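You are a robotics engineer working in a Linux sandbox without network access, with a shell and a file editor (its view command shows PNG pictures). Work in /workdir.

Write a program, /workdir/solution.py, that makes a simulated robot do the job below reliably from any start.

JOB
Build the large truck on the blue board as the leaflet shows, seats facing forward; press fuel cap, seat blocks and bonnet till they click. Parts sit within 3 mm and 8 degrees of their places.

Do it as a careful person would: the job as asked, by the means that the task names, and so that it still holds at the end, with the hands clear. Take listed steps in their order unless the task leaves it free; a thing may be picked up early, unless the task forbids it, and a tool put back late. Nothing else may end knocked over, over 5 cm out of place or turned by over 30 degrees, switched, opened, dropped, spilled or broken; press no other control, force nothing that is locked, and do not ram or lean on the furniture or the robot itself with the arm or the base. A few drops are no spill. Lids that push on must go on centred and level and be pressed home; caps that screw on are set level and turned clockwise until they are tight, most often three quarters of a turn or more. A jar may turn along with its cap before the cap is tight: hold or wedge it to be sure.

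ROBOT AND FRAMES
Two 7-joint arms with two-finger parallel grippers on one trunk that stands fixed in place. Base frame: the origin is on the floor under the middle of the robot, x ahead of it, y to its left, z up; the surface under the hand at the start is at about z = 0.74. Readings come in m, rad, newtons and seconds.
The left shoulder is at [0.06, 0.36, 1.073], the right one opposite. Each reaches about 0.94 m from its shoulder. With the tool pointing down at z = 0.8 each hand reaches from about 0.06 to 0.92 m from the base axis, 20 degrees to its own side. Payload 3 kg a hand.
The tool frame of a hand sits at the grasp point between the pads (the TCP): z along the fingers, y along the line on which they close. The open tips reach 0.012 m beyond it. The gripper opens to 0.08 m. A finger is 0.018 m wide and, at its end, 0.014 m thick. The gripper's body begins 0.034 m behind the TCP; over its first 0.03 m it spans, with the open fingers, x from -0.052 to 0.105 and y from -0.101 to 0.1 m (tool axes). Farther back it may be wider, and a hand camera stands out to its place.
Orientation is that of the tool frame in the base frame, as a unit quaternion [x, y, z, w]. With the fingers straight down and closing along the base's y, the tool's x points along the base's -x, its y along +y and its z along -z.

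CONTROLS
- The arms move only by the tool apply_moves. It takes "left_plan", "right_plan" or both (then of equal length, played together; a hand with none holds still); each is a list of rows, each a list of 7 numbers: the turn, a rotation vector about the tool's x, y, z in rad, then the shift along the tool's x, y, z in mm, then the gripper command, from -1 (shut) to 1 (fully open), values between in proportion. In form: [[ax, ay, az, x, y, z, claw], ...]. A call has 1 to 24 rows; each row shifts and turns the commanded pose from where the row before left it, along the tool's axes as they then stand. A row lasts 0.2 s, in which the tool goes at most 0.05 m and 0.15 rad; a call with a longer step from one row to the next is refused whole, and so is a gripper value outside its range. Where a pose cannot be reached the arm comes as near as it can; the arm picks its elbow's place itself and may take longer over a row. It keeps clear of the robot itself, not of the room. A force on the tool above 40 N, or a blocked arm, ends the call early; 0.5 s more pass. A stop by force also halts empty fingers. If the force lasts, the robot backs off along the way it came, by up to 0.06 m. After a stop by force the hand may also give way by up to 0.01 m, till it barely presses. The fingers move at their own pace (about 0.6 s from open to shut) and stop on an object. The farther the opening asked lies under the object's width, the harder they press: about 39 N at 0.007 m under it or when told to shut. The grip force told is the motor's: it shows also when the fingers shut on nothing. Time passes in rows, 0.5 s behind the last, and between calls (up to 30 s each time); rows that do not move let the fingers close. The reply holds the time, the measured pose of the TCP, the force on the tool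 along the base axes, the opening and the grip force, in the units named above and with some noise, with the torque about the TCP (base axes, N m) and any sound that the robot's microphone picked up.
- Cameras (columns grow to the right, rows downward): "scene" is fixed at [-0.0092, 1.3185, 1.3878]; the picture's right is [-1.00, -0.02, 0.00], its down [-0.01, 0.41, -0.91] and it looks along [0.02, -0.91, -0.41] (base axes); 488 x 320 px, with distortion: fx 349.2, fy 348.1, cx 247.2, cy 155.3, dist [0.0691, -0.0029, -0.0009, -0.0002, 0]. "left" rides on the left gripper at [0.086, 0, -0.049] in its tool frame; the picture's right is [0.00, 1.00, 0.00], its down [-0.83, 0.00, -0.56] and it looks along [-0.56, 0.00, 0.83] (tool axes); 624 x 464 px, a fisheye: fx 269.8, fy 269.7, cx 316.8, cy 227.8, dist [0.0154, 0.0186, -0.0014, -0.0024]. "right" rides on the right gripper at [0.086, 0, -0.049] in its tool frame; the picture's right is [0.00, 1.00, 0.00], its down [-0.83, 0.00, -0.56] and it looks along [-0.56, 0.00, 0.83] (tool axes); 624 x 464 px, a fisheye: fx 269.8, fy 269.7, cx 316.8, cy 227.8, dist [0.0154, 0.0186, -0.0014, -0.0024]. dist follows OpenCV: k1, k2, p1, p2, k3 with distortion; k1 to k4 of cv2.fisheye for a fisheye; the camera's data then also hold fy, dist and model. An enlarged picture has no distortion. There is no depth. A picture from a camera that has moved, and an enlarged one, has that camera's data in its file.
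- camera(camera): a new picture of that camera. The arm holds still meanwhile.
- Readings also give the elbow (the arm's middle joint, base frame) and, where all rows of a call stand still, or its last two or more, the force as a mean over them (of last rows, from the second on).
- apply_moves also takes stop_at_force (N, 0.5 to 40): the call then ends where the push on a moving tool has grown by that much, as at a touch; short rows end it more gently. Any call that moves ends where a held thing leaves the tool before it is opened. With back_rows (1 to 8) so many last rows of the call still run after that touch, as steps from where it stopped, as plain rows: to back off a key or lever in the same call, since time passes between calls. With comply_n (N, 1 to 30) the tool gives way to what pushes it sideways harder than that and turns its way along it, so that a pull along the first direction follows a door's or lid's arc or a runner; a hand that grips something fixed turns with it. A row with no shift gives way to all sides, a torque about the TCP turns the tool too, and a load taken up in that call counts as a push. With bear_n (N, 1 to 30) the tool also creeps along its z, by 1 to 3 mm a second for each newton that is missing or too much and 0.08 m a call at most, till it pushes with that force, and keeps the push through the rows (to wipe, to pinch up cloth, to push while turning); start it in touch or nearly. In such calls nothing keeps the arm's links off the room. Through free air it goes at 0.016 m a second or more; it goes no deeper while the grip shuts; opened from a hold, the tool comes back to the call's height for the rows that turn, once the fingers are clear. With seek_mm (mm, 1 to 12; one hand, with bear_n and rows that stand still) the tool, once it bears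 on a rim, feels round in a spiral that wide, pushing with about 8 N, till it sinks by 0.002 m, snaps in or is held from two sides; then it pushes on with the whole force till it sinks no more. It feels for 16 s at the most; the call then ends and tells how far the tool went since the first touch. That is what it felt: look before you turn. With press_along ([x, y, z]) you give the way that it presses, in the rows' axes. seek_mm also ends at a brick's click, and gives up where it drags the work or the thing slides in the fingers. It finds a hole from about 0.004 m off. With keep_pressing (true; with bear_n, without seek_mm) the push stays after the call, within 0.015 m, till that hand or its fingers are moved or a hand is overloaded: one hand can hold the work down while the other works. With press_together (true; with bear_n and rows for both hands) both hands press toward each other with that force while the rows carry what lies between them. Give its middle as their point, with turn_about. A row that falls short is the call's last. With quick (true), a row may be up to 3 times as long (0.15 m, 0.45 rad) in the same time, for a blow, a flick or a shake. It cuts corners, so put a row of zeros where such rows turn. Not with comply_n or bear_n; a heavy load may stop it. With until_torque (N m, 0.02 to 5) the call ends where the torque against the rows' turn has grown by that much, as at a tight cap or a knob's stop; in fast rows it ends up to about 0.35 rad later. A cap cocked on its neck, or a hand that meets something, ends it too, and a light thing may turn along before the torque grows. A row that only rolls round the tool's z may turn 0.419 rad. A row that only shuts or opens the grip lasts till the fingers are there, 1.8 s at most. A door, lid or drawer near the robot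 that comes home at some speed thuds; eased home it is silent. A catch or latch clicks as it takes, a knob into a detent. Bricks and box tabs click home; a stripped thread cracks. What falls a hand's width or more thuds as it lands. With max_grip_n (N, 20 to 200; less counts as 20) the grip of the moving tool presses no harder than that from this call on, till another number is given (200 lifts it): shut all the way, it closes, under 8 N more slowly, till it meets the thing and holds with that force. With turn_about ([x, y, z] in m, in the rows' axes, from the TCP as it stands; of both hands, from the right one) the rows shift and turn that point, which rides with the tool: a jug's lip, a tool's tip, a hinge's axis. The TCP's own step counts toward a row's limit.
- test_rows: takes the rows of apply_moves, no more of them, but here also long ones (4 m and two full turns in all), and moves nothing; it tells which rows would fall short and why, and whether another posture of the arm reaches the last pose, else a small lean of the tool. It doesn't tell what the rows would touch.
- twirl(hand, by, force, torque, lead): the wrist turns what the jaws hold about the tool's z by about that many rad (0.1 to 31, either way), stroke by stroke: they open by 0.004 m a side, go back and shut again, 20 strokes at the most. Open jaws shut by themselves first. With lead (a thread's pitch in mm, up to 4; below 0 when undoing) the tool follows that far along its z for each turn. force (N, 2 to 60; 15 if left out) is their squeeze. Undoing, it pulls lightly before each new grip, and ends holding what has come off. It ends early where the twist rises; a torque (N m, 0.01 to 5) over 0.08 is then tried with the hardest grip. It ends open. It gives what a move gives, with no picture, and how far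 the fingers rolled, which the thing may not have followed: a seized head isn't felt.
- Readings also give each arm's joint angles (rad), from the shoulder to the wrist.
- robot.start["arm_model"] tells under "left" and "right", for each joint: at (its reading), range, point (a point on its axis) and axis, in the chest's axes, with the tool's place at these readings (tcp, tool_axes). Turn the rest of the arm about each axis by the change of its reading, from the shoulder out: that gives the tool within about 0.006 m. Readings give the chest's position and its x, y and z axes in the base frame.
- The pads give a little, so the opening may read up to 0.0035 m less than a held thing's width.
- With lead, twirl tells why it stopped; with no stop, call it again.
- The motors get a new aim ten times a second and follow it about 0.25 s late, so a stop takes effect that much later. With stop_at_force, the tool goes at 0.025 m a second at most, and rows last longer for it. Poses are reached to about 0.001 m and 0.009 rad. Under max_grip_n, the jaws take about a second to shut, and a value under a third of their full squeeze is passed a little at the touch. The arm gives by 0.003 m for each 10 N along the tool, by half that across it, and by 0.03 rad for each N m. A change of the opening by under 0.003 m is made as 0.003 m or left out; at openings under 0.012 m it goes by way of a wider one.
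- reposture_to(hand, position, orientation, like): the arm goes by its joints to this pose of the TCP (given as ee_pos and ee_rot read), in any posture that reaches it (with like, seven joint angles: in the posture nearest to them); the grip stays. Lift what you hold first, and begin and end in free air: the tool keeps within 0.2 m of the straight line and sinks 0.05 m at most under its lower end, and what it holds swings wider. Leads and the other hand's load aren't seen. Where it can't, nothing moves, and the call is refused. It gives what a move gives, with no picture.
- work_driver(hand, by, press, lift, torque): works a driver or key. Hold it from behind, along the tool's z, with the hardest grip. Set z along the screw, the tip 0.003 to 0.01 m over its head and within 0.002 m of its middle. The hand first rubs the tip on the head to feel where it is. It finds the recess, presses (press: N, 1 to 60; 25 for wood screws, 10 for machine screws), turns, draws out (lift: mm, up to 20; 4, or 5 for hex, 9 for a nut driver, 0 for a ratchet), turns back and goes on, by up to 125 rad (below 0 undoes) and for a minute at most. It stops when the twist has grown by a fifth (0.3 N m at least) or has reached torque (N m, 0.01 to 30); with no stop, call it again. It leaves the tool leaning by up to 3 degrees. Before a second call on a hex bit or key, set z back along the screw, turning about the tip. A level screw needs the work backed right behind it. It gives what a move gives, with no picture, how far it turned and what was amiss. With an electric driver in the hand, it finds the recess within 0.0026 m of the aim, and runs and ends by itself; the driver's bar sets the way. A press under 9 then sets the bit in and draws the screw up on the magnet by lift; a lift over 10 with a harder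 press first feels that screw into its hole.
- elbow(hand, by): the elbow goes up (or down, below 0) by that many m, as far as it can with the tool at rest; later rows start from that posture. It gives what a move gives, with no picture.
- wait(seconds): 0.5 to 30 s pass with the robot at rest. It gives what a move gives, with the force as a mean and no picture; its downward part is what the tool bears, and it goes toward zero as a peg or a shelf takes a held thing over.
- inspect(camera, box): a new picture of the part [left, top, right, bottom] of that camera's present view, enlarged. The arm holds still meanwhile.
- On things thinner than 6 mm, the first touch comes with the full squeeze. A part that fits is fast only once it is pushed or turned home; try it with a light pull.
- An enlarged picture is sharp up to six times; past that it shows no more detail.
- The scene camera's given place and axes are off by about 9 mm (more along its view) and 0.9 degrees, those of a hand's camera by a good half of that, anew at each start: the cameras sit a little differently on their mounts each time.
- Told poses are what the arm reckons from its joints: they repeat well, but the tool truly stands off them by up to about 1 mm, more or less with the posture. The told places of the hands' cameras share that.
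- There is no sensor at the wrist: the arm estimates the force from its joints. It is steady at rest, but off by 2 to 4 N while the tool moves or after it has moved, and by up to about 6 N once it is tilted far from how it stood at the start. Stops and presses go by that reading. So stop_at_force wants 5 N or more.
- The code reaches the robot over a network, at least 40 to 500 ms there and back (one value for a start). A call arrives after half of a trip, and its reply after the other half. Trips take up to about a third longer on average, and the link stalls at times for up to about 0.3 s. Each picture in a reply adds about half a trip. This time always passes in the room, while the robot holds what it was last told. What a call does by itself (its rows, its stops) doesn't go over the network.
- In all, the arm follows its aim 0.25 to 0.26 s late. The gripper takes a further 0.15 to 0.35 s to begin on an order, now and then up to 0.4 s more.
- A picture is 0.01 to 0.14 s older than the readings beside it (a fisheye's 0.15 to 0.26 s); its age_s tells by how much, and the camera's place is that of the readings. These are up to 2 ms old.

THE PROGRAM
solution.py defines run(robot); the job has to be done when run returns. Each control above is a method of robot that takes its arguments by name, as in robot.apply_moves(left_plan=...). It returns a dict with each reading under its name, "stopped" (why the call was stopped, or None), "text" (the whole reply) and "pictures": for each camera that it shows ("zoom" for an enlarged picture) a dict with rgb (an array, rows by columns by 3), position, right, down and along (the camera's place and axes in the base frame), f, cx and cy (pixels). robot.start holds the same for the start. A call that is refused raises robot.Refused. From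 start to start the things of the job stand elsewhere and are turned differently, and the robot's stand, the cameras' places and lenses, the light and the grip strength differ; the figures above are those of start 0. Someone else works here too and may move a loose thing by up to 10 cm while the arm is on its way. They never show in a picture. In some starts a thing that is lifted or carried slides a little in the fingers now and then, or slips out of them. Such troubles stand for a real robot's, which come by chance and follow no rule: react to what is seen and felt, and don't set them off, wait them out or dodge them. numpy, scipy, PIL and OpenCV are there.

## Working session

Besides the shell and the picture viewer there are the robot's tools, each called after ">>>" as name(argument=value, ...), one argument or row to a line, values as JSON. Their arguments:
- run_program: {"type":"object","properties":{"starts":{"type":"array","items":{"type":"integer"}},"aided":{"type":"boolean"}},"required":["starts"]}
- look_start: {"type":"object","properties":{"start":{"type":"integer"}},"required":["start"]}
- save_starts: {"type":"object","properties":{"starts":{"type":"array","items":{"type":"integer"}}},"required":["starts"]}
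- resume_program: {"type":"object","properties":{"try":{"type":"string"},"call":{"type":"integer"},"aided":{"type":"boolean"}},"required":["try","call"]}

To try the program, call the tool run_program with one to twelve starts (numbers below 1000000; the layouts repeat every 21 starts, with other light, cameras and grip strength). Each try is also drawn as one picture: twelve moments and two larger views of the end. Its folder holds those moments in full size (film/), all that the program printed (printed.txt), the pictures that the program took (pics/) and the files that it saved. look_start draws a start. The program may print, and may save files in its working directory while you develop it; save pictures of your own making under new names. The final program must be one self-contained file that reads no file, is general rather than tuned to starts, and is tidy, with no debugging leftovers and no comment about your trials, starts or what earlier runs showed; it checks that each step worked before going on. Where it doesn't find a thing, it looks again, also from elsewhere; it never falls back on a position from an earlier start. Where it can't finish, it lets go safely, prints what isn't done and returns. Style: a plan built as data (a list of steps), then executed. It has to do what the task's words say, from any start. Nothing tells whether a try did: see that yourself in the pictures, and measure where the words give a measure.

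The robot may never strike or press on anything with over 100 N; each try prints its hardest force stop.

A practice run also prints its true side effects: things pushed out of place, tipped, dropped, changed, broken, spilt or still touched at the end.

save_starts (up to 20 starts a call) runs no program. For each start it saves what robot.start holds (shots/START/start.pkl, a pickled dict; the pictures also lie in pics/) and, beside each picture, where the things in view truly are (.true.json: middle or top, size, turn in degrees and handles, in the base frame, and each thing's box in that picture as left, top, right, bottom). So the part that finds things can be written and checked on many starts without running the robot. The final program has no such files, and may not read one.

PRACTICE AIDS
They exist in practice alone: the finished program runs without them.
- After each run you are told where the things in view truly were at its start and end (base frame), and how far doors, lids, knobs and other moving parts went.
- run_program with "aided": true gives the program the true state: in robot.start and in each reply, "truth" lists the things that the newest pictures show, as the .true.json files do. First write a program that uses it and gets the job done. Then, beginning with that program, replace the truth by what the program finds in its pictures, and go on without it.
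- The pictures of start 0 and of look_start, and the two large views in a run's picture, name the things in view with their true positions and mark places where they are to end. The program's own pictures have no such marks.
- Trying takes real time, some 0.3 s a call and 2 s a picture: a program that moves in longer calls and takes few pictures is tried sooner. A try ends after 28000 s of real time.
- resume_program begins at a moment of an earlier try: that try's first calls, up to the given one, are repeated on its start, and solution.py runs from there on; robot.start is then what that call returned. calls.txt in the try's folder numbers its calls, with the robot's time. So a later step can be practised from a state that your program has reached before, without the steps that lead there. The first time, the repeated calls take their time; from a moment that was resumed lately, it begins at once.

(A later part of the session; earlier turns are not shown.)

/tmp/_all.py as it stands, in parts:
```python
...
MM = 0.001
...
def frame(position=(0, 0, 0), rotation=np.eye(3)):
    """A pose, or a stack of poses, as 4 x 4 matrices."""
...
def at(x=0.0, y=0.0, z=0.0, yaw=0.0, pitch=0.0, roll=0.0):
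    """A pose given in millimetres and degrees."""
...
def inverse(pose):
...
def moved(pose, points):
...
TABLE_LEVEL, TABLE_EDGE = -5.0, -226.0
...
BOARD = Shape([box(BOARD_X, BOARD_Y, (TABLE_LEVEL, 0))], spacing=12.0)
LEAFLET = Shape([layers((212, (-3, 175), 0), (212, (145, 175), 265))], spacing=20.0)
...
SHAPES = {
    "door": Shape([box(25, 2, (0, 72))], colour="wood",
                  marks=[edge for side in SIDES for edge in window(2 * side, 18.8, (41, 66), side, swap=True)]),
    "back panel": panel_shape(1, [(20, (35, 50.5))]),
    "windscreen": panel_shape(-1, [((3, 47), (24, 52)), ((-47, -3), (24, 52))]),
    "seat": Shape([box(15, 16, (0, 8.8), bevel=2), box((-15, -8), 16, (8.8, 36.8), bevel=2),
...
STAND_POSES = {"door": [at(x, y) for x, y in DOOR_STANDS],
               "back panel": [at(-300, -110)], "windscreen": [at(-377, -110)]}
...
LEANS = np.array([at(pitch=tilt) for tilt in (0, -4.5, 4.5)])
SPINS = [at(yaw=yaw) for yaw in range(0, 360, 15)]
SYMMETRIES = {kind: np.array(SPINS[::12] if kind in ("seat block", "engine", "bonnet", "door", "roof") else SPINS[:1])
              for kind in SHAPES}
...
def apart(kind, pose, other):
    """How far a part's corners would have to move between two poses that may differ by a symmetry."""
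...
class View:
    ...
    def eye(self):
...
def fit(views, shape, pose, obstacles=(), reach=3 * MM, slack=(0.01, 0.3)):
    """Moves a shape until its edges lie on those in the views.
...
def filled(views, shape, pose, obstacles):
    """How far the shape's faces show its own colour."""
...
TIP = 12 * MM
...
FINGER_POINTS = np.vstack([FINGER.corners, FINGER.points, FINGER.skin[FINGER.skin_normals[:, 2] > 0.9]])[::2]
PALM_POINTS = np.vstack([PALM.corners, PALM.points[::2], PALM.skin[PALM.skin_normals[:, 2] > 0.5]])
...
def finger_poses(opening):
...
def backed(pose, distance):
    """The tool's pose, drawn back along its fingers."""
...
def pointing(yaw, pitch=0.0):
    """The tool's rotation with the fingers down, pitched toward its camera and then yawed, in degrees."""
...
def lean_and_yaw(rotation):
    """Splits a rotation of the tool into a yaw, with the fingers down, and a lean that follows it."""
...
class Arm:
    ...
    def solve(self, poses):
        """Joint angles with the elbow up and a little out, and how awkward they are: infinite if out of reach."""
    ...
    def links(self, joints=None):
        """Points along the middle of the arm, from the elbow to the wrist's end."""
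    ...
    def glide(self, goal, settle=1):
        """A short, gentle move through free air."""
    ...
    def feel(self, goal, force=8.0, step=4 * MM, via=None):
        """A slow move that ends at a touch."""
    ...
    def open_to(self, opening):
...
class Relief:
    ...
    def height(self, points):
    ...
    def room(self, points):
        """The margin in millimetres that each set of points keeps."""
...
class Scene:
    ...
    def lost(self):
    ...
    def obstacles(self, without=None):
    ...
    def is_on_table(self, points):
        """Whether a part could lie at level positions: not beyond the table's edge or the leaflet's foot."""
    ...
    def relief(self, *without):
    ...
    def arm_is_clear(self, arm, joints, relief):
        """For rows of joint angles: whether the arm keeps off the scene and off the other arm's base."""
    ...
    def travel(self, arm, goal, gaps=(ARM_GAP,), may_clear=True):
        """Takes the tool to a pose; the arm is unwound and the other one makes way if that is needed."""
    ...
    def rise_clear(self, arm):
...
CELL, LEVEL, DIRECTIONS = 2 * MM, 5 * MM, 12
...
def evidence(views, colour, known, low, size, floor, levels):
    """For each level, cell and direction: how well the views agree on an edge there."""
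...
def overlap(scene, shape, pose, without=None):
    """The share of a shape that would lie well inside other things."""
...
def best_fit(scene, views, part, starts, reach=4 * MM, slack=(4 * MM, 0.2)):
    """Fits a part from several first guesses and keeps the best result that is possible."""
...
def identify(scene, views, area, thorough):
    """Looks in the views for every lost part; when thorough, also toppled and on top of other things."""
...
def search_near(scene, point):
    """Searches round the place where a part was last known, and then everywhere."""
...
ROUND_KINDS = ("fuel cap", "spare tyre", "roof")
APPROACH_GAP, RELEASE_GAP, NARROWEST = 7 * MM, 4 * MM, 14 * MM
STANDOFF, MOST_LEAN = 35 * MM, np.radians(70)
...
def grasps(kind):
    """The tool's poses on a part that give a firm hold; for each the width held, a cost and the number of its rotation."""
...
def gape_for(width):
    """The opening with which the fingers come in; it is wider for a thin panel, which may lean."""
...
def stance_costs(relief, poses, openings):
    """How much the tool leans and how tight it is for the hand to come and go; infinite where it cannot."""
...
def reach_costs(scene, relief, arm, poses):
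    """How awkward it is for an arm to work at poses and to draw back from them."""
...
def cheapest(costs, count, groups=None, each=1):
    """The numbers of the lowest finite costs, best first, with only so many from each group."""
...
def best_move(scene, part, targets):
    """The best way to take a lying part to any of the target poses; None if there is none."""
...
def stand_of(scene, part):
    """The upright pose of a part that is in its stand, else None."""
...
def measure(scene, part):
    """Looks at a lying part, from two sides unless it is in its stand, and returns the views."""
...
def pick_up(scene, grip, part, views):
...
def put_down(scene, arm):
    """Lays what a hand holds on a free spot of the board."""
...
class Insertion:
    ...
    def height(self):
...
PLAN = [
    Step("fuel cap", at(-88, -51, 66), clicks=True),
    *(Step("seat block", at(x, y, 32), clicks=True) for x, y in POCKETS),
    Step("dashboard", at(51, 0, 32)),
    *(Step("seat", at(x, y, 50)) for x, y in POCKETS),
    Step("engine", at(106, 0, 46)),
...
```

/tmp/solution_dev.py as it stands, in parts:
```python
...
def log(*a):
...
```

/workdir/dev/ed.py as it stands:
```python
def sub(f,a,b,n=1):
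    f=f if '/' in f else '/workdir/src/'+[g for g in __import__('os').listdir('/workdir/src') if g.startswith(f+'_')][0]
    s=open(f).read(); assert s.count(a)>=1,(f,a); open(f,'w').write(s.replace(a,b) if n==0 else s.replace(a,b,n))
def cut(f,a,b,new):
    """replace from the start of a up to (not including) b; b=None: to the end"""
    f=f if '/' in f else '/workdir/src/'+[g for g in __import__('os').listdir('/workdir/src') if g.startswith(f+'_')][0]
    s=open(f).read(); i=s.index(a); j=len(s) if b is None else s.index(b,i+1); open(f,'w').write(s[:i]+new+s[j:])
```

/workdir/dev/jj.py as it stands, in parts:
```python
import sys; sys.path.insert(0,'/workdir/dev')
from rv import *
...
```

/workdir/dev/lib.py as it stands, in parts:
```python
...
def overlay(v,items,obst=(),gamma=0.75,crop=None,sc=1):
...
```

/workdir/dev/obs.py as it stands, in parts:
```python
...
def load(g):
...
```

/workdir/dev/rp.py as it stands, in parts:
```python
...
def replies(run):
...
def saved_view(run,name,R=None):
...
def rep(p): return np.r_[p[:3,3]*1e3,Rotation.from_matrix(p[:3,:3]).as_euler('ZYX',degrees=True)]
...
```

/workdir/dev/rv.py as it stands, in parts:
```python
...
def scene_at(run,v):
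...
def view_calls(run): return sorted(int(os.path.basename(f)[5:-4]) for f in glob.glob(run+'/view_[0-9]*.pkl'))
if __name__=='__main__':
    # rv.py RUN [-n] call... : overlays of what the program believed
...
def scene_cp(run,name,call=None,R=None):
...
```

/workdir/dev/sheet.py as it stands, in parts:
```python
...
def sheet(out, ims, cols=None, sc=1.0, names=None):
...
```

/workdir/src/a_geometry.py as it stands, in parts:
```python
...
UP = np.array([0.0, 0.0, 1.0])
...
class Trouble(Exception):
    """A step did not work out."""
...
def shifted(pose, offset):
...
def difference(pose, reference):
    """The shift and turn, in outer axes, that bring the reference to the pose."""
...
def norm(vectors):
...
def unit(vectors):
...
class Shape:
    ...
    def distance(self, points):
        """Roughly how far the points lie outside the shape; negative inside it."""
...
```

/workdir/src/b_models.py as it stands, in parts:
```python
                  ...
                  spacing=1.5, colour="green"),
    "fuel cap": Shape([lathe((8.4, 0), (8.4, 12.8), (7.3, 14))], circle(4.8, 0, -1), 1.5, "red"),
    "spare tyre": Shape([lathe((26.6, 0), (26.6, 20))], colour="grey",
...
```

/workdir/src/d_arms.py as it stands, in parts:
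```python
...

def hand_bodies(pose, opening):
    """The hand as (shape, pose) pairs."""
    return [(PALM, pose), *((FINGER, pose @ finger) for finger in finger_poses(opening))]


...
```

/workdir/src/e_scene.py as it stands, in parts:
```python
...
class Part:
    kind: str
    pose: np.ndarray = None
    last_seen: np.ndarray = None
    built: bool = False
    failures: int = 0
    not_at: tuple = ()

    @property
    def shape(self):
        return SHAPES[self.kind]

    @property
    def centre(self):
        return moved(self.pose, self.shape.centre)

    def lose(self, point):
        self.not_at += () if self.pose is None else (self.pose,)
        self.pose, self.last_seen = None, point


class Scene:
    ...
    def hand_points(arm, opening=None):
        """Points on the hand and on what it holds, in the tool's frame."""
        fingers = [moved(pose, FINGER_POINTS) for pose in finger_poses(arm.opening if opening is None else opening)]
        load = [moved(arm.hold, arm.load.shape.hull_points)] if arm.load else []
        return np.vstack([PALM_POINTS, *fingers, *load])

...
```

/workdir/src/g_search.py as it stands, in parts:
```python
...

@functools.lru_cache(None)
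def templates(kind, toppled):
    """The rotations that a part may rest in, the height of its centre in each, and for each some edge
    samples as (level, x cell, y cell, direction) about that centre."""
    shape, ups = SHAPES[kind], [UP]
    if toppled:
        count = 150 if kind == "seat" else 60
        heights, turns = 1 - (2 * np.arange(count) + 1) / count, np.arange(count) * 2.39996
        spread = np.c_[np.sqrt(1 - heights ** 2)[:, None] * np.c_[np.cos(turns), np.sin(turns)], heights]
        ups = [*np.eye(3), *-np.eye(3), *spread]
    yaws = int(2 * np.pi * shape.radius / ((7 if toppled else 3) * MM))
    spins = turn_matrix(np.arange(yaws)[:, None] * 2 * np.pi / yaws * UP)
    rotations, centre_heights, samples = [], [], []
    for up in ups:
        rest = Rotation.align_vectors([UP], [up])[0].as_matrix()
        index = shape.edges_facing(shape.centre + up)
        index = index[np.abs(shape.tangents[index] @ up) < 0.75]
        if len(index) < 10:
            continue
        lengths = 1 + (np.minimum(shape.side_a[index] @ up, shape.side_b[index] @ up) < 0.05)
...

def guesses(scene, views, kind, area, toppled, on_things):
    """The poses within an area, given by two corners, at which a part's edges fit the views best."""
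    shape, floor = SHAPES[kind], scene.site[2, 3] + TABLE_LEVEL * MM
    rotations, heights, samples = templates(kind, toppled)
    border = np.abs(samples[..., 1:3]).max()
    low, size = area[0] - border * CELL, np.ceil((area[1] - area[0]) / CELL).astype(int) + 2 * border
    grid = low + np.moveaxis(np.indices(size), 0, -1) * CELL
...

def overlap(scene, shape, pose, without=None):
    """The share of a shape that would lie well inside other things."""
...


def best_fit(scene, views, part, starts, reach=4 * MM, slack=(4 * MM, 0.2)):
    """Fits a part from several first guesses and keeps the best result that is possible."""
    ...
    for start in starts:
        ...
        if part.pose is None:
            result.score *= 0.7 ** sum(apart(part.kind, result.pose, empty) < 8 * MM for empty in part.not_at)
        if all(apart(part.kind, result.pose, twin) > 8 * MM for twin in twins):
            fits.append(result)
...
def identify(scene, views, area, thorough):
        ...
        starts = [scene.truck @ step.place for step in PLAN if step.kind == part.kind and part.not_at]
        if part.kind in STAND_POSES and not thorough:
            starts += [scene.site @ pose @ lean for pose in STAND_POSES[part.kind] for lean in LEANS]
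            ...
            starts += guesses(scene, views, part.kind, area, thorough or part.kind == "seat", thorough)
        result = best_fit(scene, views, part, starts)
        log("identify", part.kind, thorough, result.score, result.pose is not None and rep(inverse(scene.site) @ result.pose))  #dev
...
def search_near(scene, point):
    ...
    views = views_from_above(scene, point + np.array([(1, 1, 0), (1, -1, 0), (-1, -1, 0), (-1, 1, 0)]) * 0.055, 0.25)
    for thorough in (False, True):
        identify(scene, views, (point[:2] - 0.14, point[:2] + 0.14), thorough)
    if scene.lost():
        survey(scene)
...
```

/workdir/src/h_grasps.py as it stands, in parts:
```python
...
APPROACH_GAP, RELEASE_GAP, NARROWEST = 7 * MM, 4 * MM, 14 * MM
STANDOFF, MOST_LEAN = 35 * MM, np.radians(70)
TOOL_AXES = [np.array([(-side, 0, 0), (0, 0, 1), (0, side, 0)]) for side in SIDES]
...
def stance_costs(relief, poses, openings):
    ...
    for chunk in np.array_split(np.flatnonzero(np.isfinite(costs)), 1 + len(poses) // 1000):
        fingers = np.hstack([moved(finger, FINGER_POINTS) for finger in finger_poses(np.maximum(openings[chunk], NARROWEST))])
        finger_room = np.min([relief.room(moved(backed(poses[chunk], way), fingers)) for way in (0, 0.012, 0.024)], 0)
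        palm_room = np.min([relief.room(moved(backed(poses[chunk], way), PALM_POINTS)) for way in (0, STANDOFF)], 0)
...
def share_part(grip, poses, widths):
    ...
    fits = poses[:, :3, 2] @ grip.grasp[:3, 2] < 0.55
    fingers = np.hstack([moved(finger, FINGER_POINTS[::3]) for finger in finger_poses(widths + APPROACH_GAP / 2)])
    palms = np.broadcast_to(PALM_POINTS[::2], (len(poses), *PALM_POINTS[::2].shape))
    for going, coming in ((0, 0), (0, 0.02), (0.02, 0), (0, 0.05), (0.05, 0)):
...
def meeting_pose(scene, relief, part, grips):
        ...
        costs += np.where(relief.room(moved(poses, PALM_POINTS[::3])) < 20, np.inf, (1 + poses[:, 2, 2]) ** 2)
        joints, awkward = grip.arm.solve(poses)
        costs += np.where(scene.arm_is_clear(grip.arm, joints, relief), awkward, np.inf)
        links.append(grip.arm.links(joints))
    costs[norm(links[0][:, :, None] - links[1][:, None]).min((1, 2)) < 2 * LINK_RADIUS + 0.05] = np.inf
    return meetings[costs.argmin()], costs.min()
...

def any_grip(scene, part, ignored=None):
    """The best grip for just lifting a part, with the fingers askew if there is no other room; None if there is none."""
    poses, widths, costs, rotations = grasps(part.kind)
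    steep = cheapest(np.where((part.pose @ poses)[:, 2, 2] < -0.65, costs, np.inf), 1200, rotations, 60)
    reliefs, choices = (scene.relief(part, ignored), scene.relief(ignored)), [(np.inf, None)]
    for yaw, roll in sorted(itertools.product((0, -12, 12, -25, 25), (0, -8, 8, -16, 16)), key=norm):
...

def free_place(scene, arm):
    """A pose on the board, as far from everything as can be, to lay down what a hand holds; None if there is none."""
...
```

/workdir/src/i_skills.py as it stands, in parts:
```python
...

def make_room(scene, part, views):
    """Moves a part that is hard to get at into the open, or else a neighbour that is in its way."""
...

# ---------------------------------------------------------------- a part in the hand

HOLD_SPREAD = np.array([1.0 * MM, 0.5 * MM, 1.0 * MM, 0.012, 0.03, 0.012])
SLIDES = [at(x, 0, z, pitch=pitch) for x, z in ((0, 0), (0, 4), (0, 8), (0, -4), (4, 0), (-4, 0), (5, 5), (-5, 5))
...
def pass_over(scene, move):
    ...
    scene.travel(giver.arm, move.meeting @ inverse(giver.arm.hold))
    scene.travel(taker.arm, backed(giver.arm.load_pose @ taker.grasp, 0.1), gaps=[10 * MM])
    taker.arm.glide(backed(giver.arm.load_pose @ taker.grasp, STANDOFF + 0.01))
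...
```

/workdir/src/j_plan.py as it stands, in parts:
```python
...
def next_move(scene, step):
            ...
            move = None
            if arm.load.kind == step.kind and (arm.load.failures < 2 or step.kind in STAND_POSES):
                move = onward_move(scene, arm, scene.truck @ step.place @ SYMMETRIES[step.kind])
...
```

```bash
cd /workdir; export OMP_NUM_THREADS=1 OPENBLAS_NUM_THREADS=1; PYTHONPATH=dev python3 - <<'E'
from ed import *
cut('g','@functools.lru_cache(None)\ndef templates','    spins = turn_matrix','''@dataclass(frozen=True)
class Rests:
    """Some ways for a part to lie, and how finely, at how many places and with how many guesses they are tried."""
    sides: int
    slants: int
    step: float
    effort: float
    guesses: int


UPRIGHT, ON_A_SIDE = Rests(1, 0, 3 * MM, 1.5e8, 5), Rests(6, 0, 4 * MM, 1e9, 10)
SLANTED, ANYHOW = Rests(6, 60, 7 * MM, 4e8, 16), Rests(6, 150, 7 * MM, 1.5e8, 16)


@functools.lru_cache(None)
def templates(kind, rests):
    """The rotations that a part may rest in, the height of its centre in each, and for each some edge
    samples as (level, x cell, y cell, direction) about that centre."""
    shape, numbers = SHAPES[kind], np.arange(rests.slants)
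    heights, turns = 1 - (2 * numbers + 1) / max(1, rests.slants), numbers * 2.39996
    spread = np.c_[np.sqrt(1 - heights ** 2)[:, None] * np.c_[np.cos(turns), np.sin(turns)], heights]
    ups = [*np.vstack([np.eye(3)[::-1], -np.eye(3)])[:rests.sides], *spread]
    yaws = int(2 * np.pi * shape.radius / rests.step)
''')
cut('g','def guesses(','def overlap(','''def best_matches(volume, places, samples):
    """The best pairs of a template and a place in a volume of evidence, as (score, template, place)."""
    offsets = (samples @ np.array(volume.strides)).astype(np.int32)
    volume, starts = volume.ravel(), (places * DIRECTIONS).astype(np.int32)
    best, turns, pairs = np.zeros(len(places), int), np.zeros(len(places), int), []
    for turn, row in enumerate(offsets):
        scores = volume[row[:, None] + starts].sum(0, dtype=np.uint16)
        pairs.append((scores.max(), turn, places[scores.argmax()]))
        turns[scores > best], best = turn, np.maximum(best, scores)
    return sorted([*pairs, *zip(best, turns, places)], reverse=True)[:3000]


def guesses(scene, views, kind, area, rests, on_things):
    """The poses within an area, given by two corners, at which a part's edges fit the views best."""
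    shape, floor = SHAPES[kind], scene.site[2, 3] + TABLE_LEVEL * MM
    rotations, heights, samples = templates(kind, rests)
    border = np.abs(samples[..., 1:3]).max()
    low, size = area[0] - border * CELL, np.ceil((area[1] - area[0]) / CELL).astype(int) + 2 * border
    grid = low + np.moveaxis(np.indices(size), 0, -1) * CELL
    ground = np.minimum(scene.relief().height(grid), np.inf if on_things else scene.site[2, 3])
    ground = np.round((ground - floor) / LEVEL).clip(0, 24).astype(np.uint8)
    grounds = [ground, *(change(ground, np.ones((15, 15), np.uint8)) for change in (cv2.erode, cv2.dilate))]
    known = [(BOARD, scene.site), *scene.obstacles()]
    volume = evidence(views, shape.colour, known, low, size, floor, int(ground.max()) + samples[..., 0].max() + 1)

    busy = cv2.blur(volume[np.median(samples[..., 0]).astype(int) + 1].max(-1).astype(np.float32), (2 * border, 2 * border))
    allowed = np.zeros(size, bool)
    allowed[border:-border, border:-border] = scene.is_on_table(grid)[border:-border, border:-border]
    cells = np.flatnonzero(allowed)
    cells = cells[np.argsort(-busy.ravel()[cells])[:int(rests.effort / samples[..., 0].size)]]
    places = np.unique(np.concatenate([cells + ground.size * level.ravel()[cells].astype(int) for level in grounds]))
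    found = []
    for _, turn, place in best_matches(volume, places, samples):
        level, x, y = np.unravel_index(place, volume.shape[:3])
        centre = np.r_[grid[x, y], floor + level * LEVEL + heights[turn]]
        pose = frame(centre - rotations[turn] @ shape.centre, rotations[turn])
        if len(found) < rests.guesses and all(apart(kind, pose, other) > 6 * MM for other in found):
            found.append(pose)
    return found


''')
cut('g','        if part.kind in STAND_POSES and not thorough:','        result = best_fit(scene, views, part, starts)','''        starts += [scene.site @ pose @ lean for pose in STAND_POSES.get(part.kind, ()) for lean in LEANS]
        likely = [] if part.kind in STAND_POSES else [ANYHOW if part.kind == "seat" else UPRIGHT]
        for rests in likely + [ON_A_SIDE, SLANTED] * thorough:
            starts += guesses(scene, views, part.kind, area, rests, thorough)
''')
sub('g','''    for thorough in (False, True):
        identify(scene, views, (point[:2] - 0.14, point[:2] + 0.14), thorough)
''','''    identify(scene, views, (point[:2] - 0.14, point[:2] + 0.14), thorough=True)
''')
E
python3 dev/t_lost.py 2>&1 | grep -v Gimbal
```

```text
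025_start8 525 windscreen (-253, -73) 4 1 identify windscreen True 0.57 [-224.73  -76.15   12.55 -175.48  -88.86  174.48]
   15s
025_start9 852 door (-422, 127) 4 1 identify door True 0.3 [-216.31  212.18    0.99  -86.96  -13.49   21.23]
   11s
025_start9 1165 door (-267, 51) 4 1 identify door True 0.44 [-110.21  184.98   21.11  -86.59  -60.07   94.04]
   10s
025_start9 1177 door (-267, 51) 4 1 identify door True 0.54 [-267.23   55.42    7.94  -91.2    12.25  -90.42]
   11s
025_start1 776 windscreen (-376, -110) 4 1 identify windscreen True 0.6 [-375.81 -110.28   12.63 -171.25  -88.99  172.71]
   11s
025_start9 219 seat block (381, -234) 4 1 identify seat block True 0.49 [ 381.23 -234.66   10.33  -12.84    0.82  -90.5 ]
   9s
025_start9 721 windscreen (-382, -110) 4 1 identify windscreen True 0.57 [-382.58 -109.98   11.07 -144.65  -89.74  144.62]
   12s
024_start5 396 seat block (9, -27) 4 1 identify seat block True 0.43 [   8.69  -26.64   48.49    0.47    0.29 -179.66]
   14s
025_start9 932 door (-422, 127) 27 1 identify door True 0.55 [-422.23  127.03    2.7  -106.93    0.21   94.27]
   35s
025_start8 533 windscreen (-253, -73) 27 1 identify windscreen True 0.51 [-224.78  -76.08   12.68  168.6   -89.21 -169.59]
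   40s
025_start9 807 door (-230, 20) 4 1 identify door True 0.21 [-376.1   -51.93   34.99  177.67  -86.97  -87.49]
   11s
```

```bash
cd /workdir; export OMP_NUM_THREADS=1 OPENBLAS_NUM_THREADS=1; cat > /tmp/d1.py <<'E'
import sys; sys.path.insert(0,'/workdir/dev')
from rv import *
run='runs/025_start9'; R=replies(run)
for a,b,T in ((852,860,at(-422.2,127,2.7,yaw=-106.93,pitch=0.2,roll=94.3)),(1165,1175,at(-267.3,50.8,8.45,yaw=89,pitch=-11.5,roll=90.5))):
    V=[saved_view(run,c,R) for c in view_calls(run) if a<c<=b][-4:]; sc=scene_at(run,V[-1]); part=sc.lost()[0]; T=sc.site@T
    p=np.mean([(v.eye+v.pose[:3,2]*(sc.site[2,3]-v.eye[2])/v.pose[2,2])[:2] for v in V],0); area=(p-0.14,p+0.14)
    c=moved(T,part.shape.centre); print('centre off',(c[:2]-p)*1e3, 'true fit',best_fit(sc,V,part,[T]).score)
    for rests in (ON_A_SIDE,):
        for g in guesses(sc,V,'door',area,rests,True):
            print(rep(inverse(sc.site)@g).round(), round(apart('door',g,T)*1e3), round(best_fit(sc,V,part,[g]).score,2))
E
python3 /tmp/d1.py 2>&1 | grep -v "Gimbal\|rep(p)"
```

```text
centre off [ 57.64 162.99] true fit 0.5969703892304968
[-255.  -60.   10.   90.    0.    0.] 333 0.03
[-230.  178.   20.   95.   90.    0.] 292 0.1
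[-237.  254.   20.  -85.   90.    0.] 276 0.09
[-240.  206.   67.  -85.    0.  180.] 269 0.07
[-240.  204.   -5.   95.    0.    0.] 277 0.08
[-255.  -60.   82.  -90.    0. -180.] 322 0.03
[-242.  218.   67.  -79.    0.  180.] 272 0.07
[-238.  192.   -5.  101.    0.    0.] 279 0.08
[-238.  194.   67.  101.    0.  180.] 271 0.07
[-225.  173.   20.  -79.  -90.    0.] 288 0.08
centre off [-15.37  92.42] true fit 0.23588420050937306
[-109.  171.   20.    5.  -90.    0.] 216 0.08
[-181.  164.   20.    5.   90.    0.] 171 0.07
[-91. 173.  20.   5. -90.   0.] 231 0.08
[-61. 177.  20.   5. -90.   0.] 257 0.08
[-165.  166.   20.    5.   90.    0.] 181 0.08
[-125.  169.   20.    5.  -90.    0.] 204 0.07
[ -77.  175.   20. -175.   90.    0.] 243 0.08
[-193.  162.   20.    5.   90.    0.] 164 0.07
[-31. 181.  20.   5. -90.   0.] 284 0.08
[-43. 179.  20.   5. -90.   0.] 273 0.07
```

```bash
cd /workdir; export OMP_NUM_THREADS=1 OPENBLAS_NUM_THREADS=1; python3 dev/rv.py 025_start9 813 1167; W=150 dev/lg.sh 025_start9 "STEP 17 " "ZZZ" "look" | head -14
```

```text
[1165] look left 0.4 444 2 [2.6 -0.0 -0.1 -1.3 0.0 -2.29] [0.2 -0.2 2.32]
[1167] look left 0.4 437 2 [2.3 -1.2 0.4 -0.0 -0.8 -3.28] [0.3 0.2 1.68]
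[1171] look left 0.5 600 2 [1.7 -1.0 0.0 -0.5 -0.4 -2.81] [0.4 0.2 2.35]
[1173] look left 0.5 581 2 [1.7 -0.6 -0.2 0.4 1.4 -2.93] [0.3 0.0 2.75]
[1175] look left 0.5 459 2 [2.6 -0.8 0.1 -0.0 1.0 -2.99] [0.4 0.0 2.25]
[1177] look left 0.4 255 3 [1.3 -0.7 -0.0 -0.2 -2.6 -1.16] [0.2 0.0 2.35]
[1179] look left 0.4 491 6 [2.1 -1.5 0.0 1.6 -0.0 -2.26] [0.1 0.1 0.28]
[1181] look left 0.3 616 6 [1.7 -1.1 0.5 -1.3 -1.6 -2.37] [0.1 0.2 2 ]
[1183] look left 0.4 724 2 [1.9 -0.9 0.3 -0.3 -0.0 -2.69] [0.3 0.0 2.41]
[1185] look left 0.4 528 2 [2.2 -0.9 0.3 0.5 -0.4 -3.15] [0.3 0.0 2.38]
[1187] look left 0.0 1 1 [1.4 -0.2 0.5 -0.3 -1.7 -0.21] [0.3 0.0 2.38]
[1189] look left 0.0 1 1 [-1.1 -0.6 -0.0 -1.9 0.7 -0.38] [0.3 0.0 2.38]
[1191] look left 0.4 55 1 [0.4 -0.3 -0.2 -2.4 -1.4 -3.71] [0.3 0.0 2.38]
[1193] look left 0.3 381 5 [-0.3 -0.7 0.6 2.6 1.2 1.12] [-3.8 -0.1 0.85]
```

View /tmp/a.png

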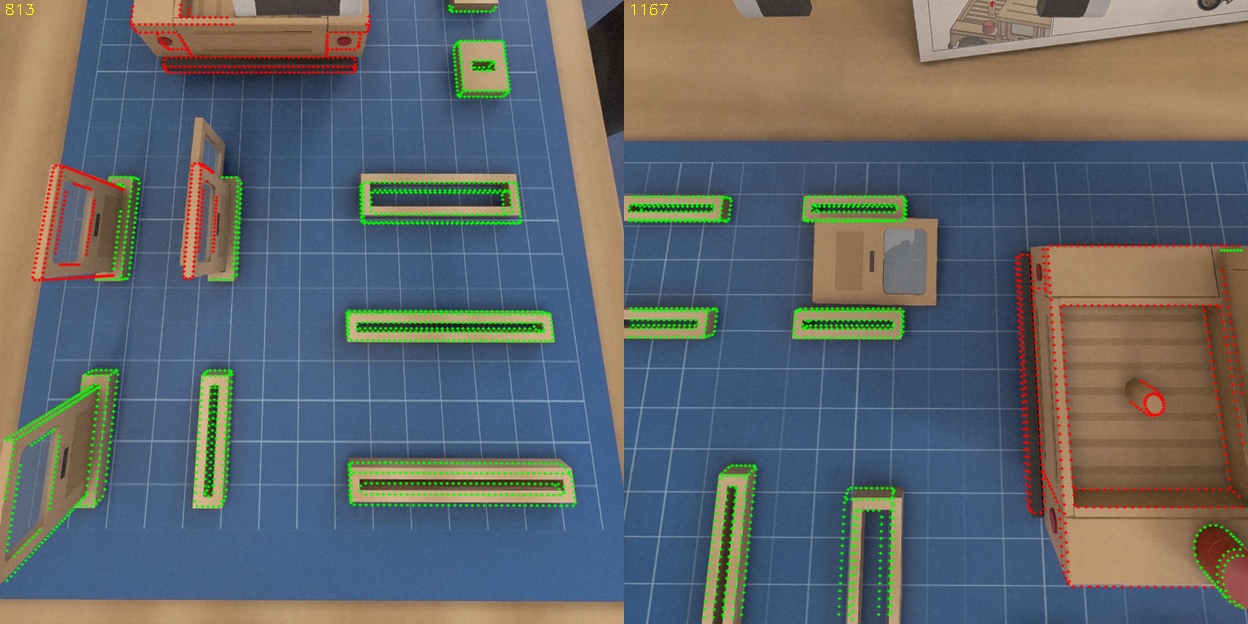

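```bash
cd /workdir; export OMP_NUM_THREADS=1 OPENBLAS_NUM_THREADS=1; cat > /tmp/d1.py <<'E'
import sys; sys.path.insert(0,'/workdir/dev')
from rv import *
run='runs/025_start9'; R=replies(run)
for a,b,T in ((1165,1175,at(-267.3,50.8,8.45,yaw=89,pitch=-11.5,roll=90.5)),):
    V=[saved_view(run,c,R) for c in view_calls(run) if a<c<=b][-4:]; sc=scene_at(run,V[-1]); part=sc.lost()[0]; T=sc.site@T
    print([v.name for v in V],len(part.not_at))
    for v in V:
        f=fit([v],part.shape,T,sc.obstacles(part),4*MM,(4*MM,0.2)); print(f.score,f.count,rep(inverse(sc.site)@f.pose),overlap(sc,part.shape,f.pose,part),filled([v],part.shape,f.pose,sc.obstacles(part)))
    f=fit(V,part.shape,T,sc.obstacles(part),4*MM,(4*MM,0.2)); print(f.score,f.count,rep(inverse(sc.site)@f.pose),overlap(sc,part.shape,f.pose,part))
    f=best_fit(sc,V,part,[T]); print(f.score,f.count,rep(inverse(sc.site)@f.pose),overlap(sc,part.shape,f.pose,part))
    sheet('/tmp/a.png',[overlay(v,[(part.shape,f.pose)],crop=400) for v in V])
E
python3 /tmp/d1.py 2>&1 | grep -v "Gimbal\|rep(p)"
```

```text
[1167, 1171, 1173, 1175] 2
0.37272729122833526 206 [-267.4    49.57    6.55   88.86  -12.11   89.45] 0.04065040650406504 0.8664961100219508
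0.18541978559975747 203 [-265.92   55.39    6.05   83.07  -14.61   87.79] 0.024390243902439025 0.9391781125362761
0.5220103519389778 212 [-264.03   53.3    11.29   89.22  -12.11   88.37] 0.0 0.9781927924896714
0.4933865502463709 174 [-267.07   48.49    6.65   89.27  -11.66   87.91] 0.0 0.9001583969549989
0.2691758092241774 732 [-267.4    54.63    6.99   83.85  -20.64   91.61] 0.016260162601626018
0.23588420050937306 559 [-267.4    54.15    6.89   84.72  -21.67   91.11] 0.024390243902439025
```

```bash
cd /workdir; export OMP_NUM_THREADS=1 OPENBLAS_NUM_THREADS=1; PYTHONPATH=dev python3 - <<'E'
from ed import *
sub('g','''            result.score *= 0.7 ** sum(apart(part.kind, result.pose, empty) < 8 * MM for empty in part.not_at)
''','''            doubts = sum(apart(part.kind, result.pose, empty) < 8 * MM for empty in part.not_at)
            result.score *= 0.7 ** (doubts + 2 * may_be_printed(scene, shape, result.pose))
''')
sub('g','''def best_fit(''','''def may_be_printed(scene, shape, pose):
    """Whether a pose is so near the leaflet that it may stem from the pictures on it."""
    return scene.leaflet is not None and LEAFLET.distance(moved(inverse(scene.leaflet) @ pose, shape.corners)).min() < 6 * MM


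def best_fit(''')
sub('h','''STANDOFF, MOST_LEAN = 35 * MM, np.radians(70)''','''STANDOFF, RUN_UP, MOST_LEAN = 35 * MM, 100 * MM, np.radians(70)''')
sub('h','''        fingers = np.hstack([moved(finger, FINGER_POINTS) for finger in finger_poses(np.maximum(openings[chunk], NARROWEST))])
''','''        fingers = finger_points(np.maximum(openings[chunk], NARROWEST * (openings[chunk] > 0)))
''')
sub('h','''    fingers = np.hstack([moved(finger, FINGER_POINTS[::3]) for finger in finger_poses(widths + APPROACH_GAP / 2)])
''','''    fingers = finger_points(widths + APPROACH_GAP / 2)[:, ::3]
''')
sub('d','''def hand_bodies(''','''def finger_points(opening):
    return np.concatenate([moved(finger, FINGER_POINTS) for finger in finger_poses(opening)], -2)


def hand_bodies(''')
sub('e','''        fingers = [moved(pose, FINGER_POINTS) for pose in finger_poses(arm.opening if opening is None else opening)]
''','')
sub('e','''        return np.vstack([PALM_POINTS, *fingers, *load])''','''        return np.vstack([PALM_POINTS, finger_points(arm.opening if opening is None else opening), *load])''')
sub('h','''        joints, awkward = grip.arm.solve(poses)
        costs += np.where(scene.arm_is_clear(grip.arm, joints, relief), awkward, np.inf)
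        links.append(grip.arm.links(joints))
''','''        joints, awkward = grip.arm.solve(np.vstack([poses, backed(poses, RUN_UP + 20 * MM)]))
        awkward[~scene.arm_is_clear(grip.arm, joints, relief)] = np.inf
        joints, drawn_back = np.split(joints, 2)
        costs += np.where(np.abs(joints - drawn_back).max(1) < 1.2, awkward.reshape(2, -1).max(0), np.inf)
        links.append(grip.arm.links(joints))
''')
sub('i','backed(giver.arm.load_pose @ taker.grasp, 0.1)','backed(giver.arm.load_pose @ taker.grasp, RUN_UP)')
sub('h','''def any_grip(scene, part, ignored=None):
    """The best grip for just lifting a part, with the fingers askew if there is no other room; None if there is none."""
    poses, widths, costs, rotations = grasps(part.kind)
    steep = cheapest(np.where((part.pose @ poses)[:, 2, 2] < -0.65, costs, np.inf), 1200, rotations, 60)
''','''def steep_grasps(part, each):
    """The numbers of the best grasps that come from above, with so many for each rotation."""
    poses, _, costs, rotations = grasps(part.kind)
    return cheapest(np.where((part.pose @ poses)[:, 2, 2] < -0.65, costs, np.inf), 20 * each, rotations, each)


def any_grip(scene, part, ignored=None):
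    """The best grip for just lifting a part, with the fingers askew if there is no other room; None if there is none."""
    (poses, widths, costs, rotations), steep = grasps(part.kind), steep_grasps(part, 60)
''')
sub('h','''def free_place(''','''def free_slides(scene, part):
    """The level shifts, one for each direction, that a part can slide by and then be grasped, with their costs."""
    (poses, widths, costs, _), steep, relief = grasps(part.kind), steep_grasps(part, 12), scene.relief(part)
    axes = part.pose[:3, :3].T
    level = axes[np.abs(axes[:, 2]).argmin()]
    for spin in SPINS:
        direction = unit(spin[:3, :3] @ level * [1, 1, 0])
        shifts = np.arange(0, 0.101, 0.01)[:, None] * direction
        body = moved(shifted(part.pose, shifts), part.shape.skin)
        blocked = (relief.height(body) > body[..., 2] + 2 * MM).mean(1)
        inside = np.abs(moved(inverse(scene.site), part.centre + shifts) - [0, -20 * MM, 0]) < [0.46, 0.19, 1]
        shifts = shifts[np.logical_and.accumulate(blocked < blocked[0] + 0.004) & inside.all(1)][2:]
        askew = 0 if part.kind in ROUND_KINDS else 12 * (1 - np.abs(axes @ direction).max())
        totals = [(costs[steep] + stance_costs(relief, shifted(part.pose, shift) @ poses[steep], gape_for(widths[steep]) + 6 * MM)).min()
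                  + 20 * norm(shift) + askew for shift in shifts]
        if np.isfinite(totals).any():
            yield shifts[np.argmin(totals)], min(totals)


def best_push(scene, part):
    """An arm, and the first and last pose of its shut fingers, to push a part to where it can be grasped; else None."""
    whole, rest, fingers = scene.relief(), scene.relief(part), finger_points(0.0)
    heights, choices = moved(part.pose, part.shape.corners)[:, 2], [(np.inf, None)]
    for shift, cost in free_slides(scene, part):
        heading = np.degrees(np.arctan2(shift[1], shift[0]))
        rotations = np.array([pointing(heading + yaw, pitch) for yaw in range(0, 360, 90) for pitch in (0, -15, 15, -30, 30)])
        levels = np.arange(heights.min() + 2.5 * MM, heights.max(), 6 * MM)
        tips = np.array([(*part.centre[:2], level) for level in levels])
        lowest = (rotations[:, 2] @ fingers.T).min(1)
        middles = frame(tips[:, None] - lowest[:, None] * UP - TIP * rotations[..., 2] * [1, 1, 0], rotations).reshape(-1, 4, 4)
        backs = -np.arange(0, part.shape.radius + 0.04, 2 * MM)[:, None, None] * unit(shift)
        touching = np.array([whole.room(moved(shifted(middles, back), fingers)) < 2 for back in backs])
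        meets = (whole.height(moved(middles, fingers)) > moved(middles, fingers)[..., 2] + 2 * MM).any(1)
        firsts = shifted(middles, backs[touching.argmin(0), 0])
        way = shift + 3 * MM * unit(shift)
        stances = np.max([stance_costs(rest, shifted(firsts, share * way), np.zeros(len(firsts))) for share in np.linspace(0, 1, 6)], 0)
        totals = np.where(meets & ~touching.all(0), cost + stances + 60 * (firsts[:, 2, 3] - heights.min()), np.inf)
        best = cheapest(totals, 20)
        for arm in scene.arms if len(best) else ():
            reached = totals[best] + sum(reach_costs(scene, rest, arm, shifted(firsts[best], end)) for end in (0 * way, way))
            first = firsts[best[reached.argmin()]]
            choices.append((reached.min(), (arm, first, shifted(first, way))))
    return min(choices, key=lambda choice: choice[0])[1]


def free_place(''')
cut('i','def make_room(','\n\n# ---------------------------------------------------------------- a part in the hand','''def push(scene, part, arm, first, last):
    """Slides a part along with the shut fingertips, and finds it again."""
    log("push", part.kind, arm.hand, rep(inverse(scene.site) @ first), difference(last, first)[:3] * 1e3)  #dev
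    arm.open_to(0)
    scene.travel(arm, first)
    arm.feel(last, step=4 * MM)
    part.pose = shifted(part.pose, arm.pose[:3, 3] - first[:3, 3])
    arm.glide(shifted(arm.pose, 6 * MM * unit(first[:3, 3] - last[:3, 3])), settle=0)
    scene.rise_clear(arm)
    point, part.pose = part.centre, None
    search_near(scene, point)


def make_room(scene, part, views):
    """Lifts a part that is hard to get at into the open; else moves a neighbour that is in its way, or pushes it out."""
    grip = any_grip(scene, part)
    if grip is not None:
        log("aside", part.kind, grip.arm.hand, grip.width * 1e3, grip.extra * 1e3, rep(grip.grasp).round())  #dev
        pick_up(scene, grip, part, views)
        put_down(scene, grip.arm)
        return
    neighbours = [other for other in scene.parts if other is not part and other.pose is not None and not other.built
                  and stand_of(scene, other) is None and norm(other.centre - part.centre) < other.shape.radius + 0.12]
    neighbours = sorted((other for other in neighbours if any_grip(scene, other)), key=lambda other: norm(other.centre - part.centre))
    in_the_way = [other for other in neighbours if any_grip(scene, part, other)]
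    way_out = None if in_the_way else best_push(scene, part)
    if way_out is not None:
        push(scene, part, *way_out)
    elif neighbours:
        neighbour = (in_the_way + neighbours)[0]
        make_room(scene, neighbour, measure(scene, neighbour))
    else:
        raise Trouble(f"there is no way to grasp the {part.kind}")
''')
sub('j','(arm.load.failures < 2 or step.kind in STAND_POSES)','arm.load.failures < arm.load.lifted_at + (4 if step.kind in STAND_POSES else 2)')
sub('e','''    failures: int = 0
''','''    failures: int = 0
    lifted_at: int = 0
''')
E
grep -n "failures" src/*.py; sed -n 1,120p src/a_geometry.py
```

```text
src/e_scene.py:55:    failures: int = 0
src/h_grasps.py:191:    costs += reach_costs(scene, relief, arm, targets @ grip.grasp) + 3 * arm.load.failures
src/i_skills.py:84:    stopped = height > MM and arm.feel(shifted(start, height * UP), force=min(18, 9 + 2 * part.failures), step=3 * MM)
src/j_plan.py:36:        parts.sort(key=lambda part: (norm(part.centre - targets[0, :3, 3]) > 0.06, part.failures, -part.centre[2]))
src/j_plan.py:40:        if move is not None and part.failures % 3 < 2:
src/j_plan.py:45:        part.failures += part.failures % 3 == 2
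src/j_plan.py:54:            if arm.load.kind == step.kind and arm.load.failures < arm.load.lifted_at + (4 if step.kind in STAND_POSES else 2):
src/j_plan.py:111:                scene.current.failures += 1
"""Builds the large truck with two arms and their hand cameras.

Every part has a solid model that is fitted to the edges in the pictures. Grasps are chosen
against a height map of the scene, parts that lie the wrong way up are passed from hand to hand,
and every part is lined up over its place by sight, lowered by feel and checked by sight.
"""
import functools
import itertools
from dataclasses import dataclass, field

import cv2
import numpy as np
from scipy.optimize import least_squares
from scipy.spatial import ConvexHull
from scipy.spatial.transform import Rotation

MM = 0.001
UP = np.array([0.0, 0.0, 1.0])
SIDES = (1, -1)


class Trouble(Exception):
    """A step did not work out."""


# ---------------------------------------------------------------- poses

def frame(position=(0, 0, 0), rotation=np.eye(3)):
    """A pose, or a stack of poses, as 4 x 4 matrices."""
    stack = np.broadcast_shapes(np.shape(position)[:-1], np.shape(rotation)[:-2])
    pose = np.zeros((*stack, 4, 4))
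    pose[..., :3, :3], pose[..., :3, 3], pose[..., 3, 3] = rotation, position, 1.0
    return pose


def at(x=0.0, y=0.0, z=0.0, yaw=0.0, pitch=0.0, roll=0.0):
    """A pose given in millimetres and degrees."""
    turn = Rotation.from_euler("ZYX", [yaw, pitch, roll], degrees=True)
    return frame(np.array([x, y, z]) * MM, turn.as_matrix())


def inverse(pose):
    back = np.swapaxes(pose[..., :3, :3], -1, -2)
    return frame(-(back @ pose[..., :3, 3:])[..., 0], back)


def moved(pose, points):
    return points @ np.swapaxes(pose[..., :3, :3], -1, -2) + (
        pose[:3, 3] if pose.ndim == 2 else pose[..., None, :3, 3])


def shifted(pose, offset):
    return frame(pose[..., :3, 3] + offset, pose[..., :3, :3])


def nudge(step, about):
    """The motion that turns by step[3:] about a point and then shifts by step[:3]."""
    rotation = cv2.Rodrigues(np.asarray(step[3:], float))[0]
    return frame(about - rotation @ about + step[:3], rotation)


def turn_vector(rotation):
    return Rotation.from_matrix(rotation).as_rotvec()


def turn_matrix(vector):
    return Rotation.from_rotvec(vector).as_matrix()


def difference(pose, reference):
    """The shift and turn, in outer axes, that bring the reference to the pose."""
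    turn = pose[..., :3, :3] @ np.swapaxes(reference[..., :3, :3], -1, -2)
    return np.concatenate([pose[..., :3, 3] - reference[..., :3, 3], turn_vector(turn)], -1)


def nearest_angle(angle, reference):
    """The same angle, counted within half a turn of a reference."""
    return reference + (angle - reference + np.pi) % (2 * np.pi) - np.pi


def norm(vectors):
    return np.linalg.norm(vectors, axis=-1)


def unit(vectors):
    return vectors / np.maximum(norm(vectors), 1e-12)[..., None]


# ---------------------------------------------------------------- solid models

class Solid:
    """A convex body, given by its corners in millimetres."""

    def __init__(self, corners, pose=None):
        self.corners = np.asarray(corners, float) * MM
        if pose is not None:
            self.corners = moved(pose, self.corners)
        planes = []
        for plane in ConvexHull(self.corners).equations:
            if not any(np.abs(plane - known).max() < 1e-5 for known in planes):
                planes.append(plane)
        self.planes = np.array(planes)

    def heights(self, points):
        """How far the points lie above the plane of each face."""
        return points @ self.planes[:, :3].T + self.planes[:, 3]

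    def edges(self):
        on_face = np.abs(self.heights(self.corners)) < 1e-7
        shared = on_face.T.astype(int) @ on_face
        for i, j in zip(*np.nonzero(np.triu(shared >= 2, 1))):
            ends = self.corners[on_face[:, i] & on_face[:, j]]
            along = ends @ np.cross(self.planes[i, :3], self.planes[j, :3])
            yield ends[along.argmin()], ends[along.argmax()], self.planes[i, :3], self.planes[j, :3]

    def skin(self, spacing):
        """Points spread over the faces, with the normals there."""
        for plane, height in zip(self.planes, self.heights(self.corners).T):
            face = self.corners[np.abs(height) < 1e-7]
            middle = face.mean(0)
```

```bash
cd /workdir; export OMP_NUM_THREADS=1 OPENBLAS_NUM_THREADS=1; PYTHONPATH=dev python3 - <<'E'
from ed import *
sub('j','arm.load.failures < arm.load.lifted_at + (4 if step.kind in STAND_POSES else 2)','arm.load.failures < (5 if step.kind in STAND_POSES else 2)')
sub('e','''    lifted_at: int = 0
''','')
E
cat > dev/t_mc.py <<'E'
"""t_mc.py seed count: random placements of one seat/dashboard/... near things; what does the planner offer?"""
from rv import *
import warnings; warnings.filterwarnings("ignore","Gimbal")
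RUNS=['023_start0','023_start2','024_start3','024_start4','024_start5','024_start6','025_start1','025_start7','025_start8','025_start9']
def deg(T): l,y=lean_and_yaw(T[:3,:3]); return '%d/%d'%(np.degrees(norm(l)),np.degrees(y))
def options(sc,part,step):
    tg=sc.truck@step.place@SYMMETRIES[step.kind]; m=best_move(sc,part,tg)
    if m: return 'move'
    if any_grip(sc,part): return 'grip'
    nb=[o for o in sc.parts if o is not part and o.pose is not None and not o.built and stand_of(sc,o) is None and norm(o.centre-part.centre)<o.shape.radius+0.12]
    if any(any_grip(sc,o) and any_grip(sc,part,o) for o in nb): return 'neighbour'
    t=time.time(); p=best_push(sc,part)
    if p: return 'push %s %s h%.0f %s %.0fs'%(p[0].hand,deg(p[1]),(p[1][2,3]-TIP-sc.site[2,3])*1e3,(difference(p[2],p[1])[:2]*1e3).round(),time.time()-t)
    return 'NONE'
def built_until(sc,k,part):
    for st in PLAN[:k]:
        p=next(p for p in sc.parts if p.kind==st.kind and not p.built and p is not part); p.pose,p.built=sc.truck@st.place,True
if __name__=='__main__':
  if sys.argv[1]=='real':
    for r in RUNS:
        sc=scene_cp('runs/'+r,'s0'); out=[]
        if sc.leaflet is None: sc.leaflet=sc.site@at(-70,195,-5)
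        for st in PLAN[:10]:
            ps=[p for p in sc.parts if p.kind==st.kind and not p.built and p.pose is not None]
            res=[]
            for p in ps:
                res.append(options(sc,p,st))
                if res[-1]=='move': break
            out.append('.' if res[-1]=='move' else '%s:%s'%(st.kind,res)); p.pose,p.built=sc.truck@st.place,True
        print(r,*out,flush=True)
  else:
    rng=np.random.default_rng(int(sys.argv[1])); pool={}; tally={}; ims=[]
    for r in RUNS:
        sc=scene_cp('runs/'+r,'s0')
        for p in sc.parts:
            if p.pose is not None and p.kind in ('seat','dashboard','seat block','fuel cap','engine'): pool.setdefault(p.kind,[]).append(p.pose)
    for n in range(int(sys.argv[2])):
        sc=scene_cp('runs/'+RUNS[rng.integers(10)],'s0')
        if sc.leaflet is None: sc.leaflet=sc.site@at(-70,195,-5)
        k=[5,9,5,9,0,4,10][n%7]; st=PLAN[k]; part=[p for p in sc.parts if p.kind==st.kind][-1]; built_until(sc,k,part); rel=sc.relief(part)
        while True:
            P=pool[st.kind][rng.integers(len(pool[st.kind]))]; Rm=at(yaw=rng.uniform(0,360))[:3,:3]@P[:3,:3]
            c=moved(sc.site,np.array([rng.uniform(-450,450),rng.uniform(-225,160),0])*MM); T=frame(c-Rm@part.shape.centre,Rm)
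            pts=moved(T,np.vstack([part.shape.skin,part.shape.corners])); h=rel.height(pts)
            if h.max()>sc.site[2,3]+11*MM: continue
            T=shifted(T,((h-pts[:,2]).max())*UP); part.pose=T
            tall=cv2.distanceTransform((rel.heights<sc.site[2,3]+0.04).astype(np.uint8),cv2.DIST_L2,3).ravel()[rel.cells(pts)].min()
            if 1<tall<25: break
        res=options(sc,part,st); key=st.kind,res.split()[0]; tally[key]=tally.get(key,0)+1
        if res not in('move','grip'):
            print(n,st.kind,rep(inverse(sc.site)@T).round(),'gap',round(tall),res,flush=True)
            if res=='NONE':
                hh=sc.relief().heights-0.74; i,j=divmod(int(rel.cells(part.centre)),1400)
                ims.append(np.ascontiguousarray(cv2.applyColorMap((np.clip(hh/0.1,0,1)**0.6*255).astype(np.uint8),cv2.COLORMAP_VIRIDIS)[max(0,i-150):i+150,j-150:j+150][::-1,::-1,::-1]))
    print(sorted(tally.items()))
    if ims: sheet('/tmp/mc%s.png'%sys.argv[1],ims)
E
(timeout 560 python3 dev/t_mc.py real > /tmp/real.txt 2>&1 &) ; timeout 560 python3 dev/t_mc.py 1 70; cat /tmp/real.txt
```

```text
18 fuel cap [-356.  -73.    0. -147.    1.    1.] gap 11 NONE
25 fuel cap [-388. -190.    0.  -92.    0.    1.] gap 12 NONE
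32 fuel cap [ 72.  89.   0. -58.   1.   1.] gap 17 NONE
35 dashboard [-344.  -56.    0.    8.    0.    0.] gap 12 push left 15/-81 h28 [23.  3.] 2s
67 fuel cap [-162.   15.    0.   14.   -0.   -0.] gap 9 NONE
68 seat block [-203.   38.    0.  -45.    1.   -1.] gap 9 NONE
[(('dashboard', 'grip'), 2), (('dashboard', 'move'), 17), (('dashboard', 'push'), 1), (('engine', 'grip'), 8), (('engine', 'move'), 2), (('fuel cap', 'NONE'), 4), (('fuel cap', 'move'), 6), (('seat', 'grip'), 4), (('seat', 'move'), 16), (('seat block', 'NONE'), 1), (('seat block', 'grip'), 3), (('seat block', 'move'), 6)]
023_start0 . . . . seat block:['grip'] . . . . .
023_start2 . . . . . . . . . seat:['grip']
024_start3 . . . . . . . . . .
024_start4 . . . . . . . . . seat:['grip']
024_start5 . . . . . . . . . .
024_start6 . . . . . . . . . .
025_start1 . . . . . . . . . .
025_start7 . . . . . dashboard:['grip'] . . . .
025_start8 . . . . . . . . . .
```

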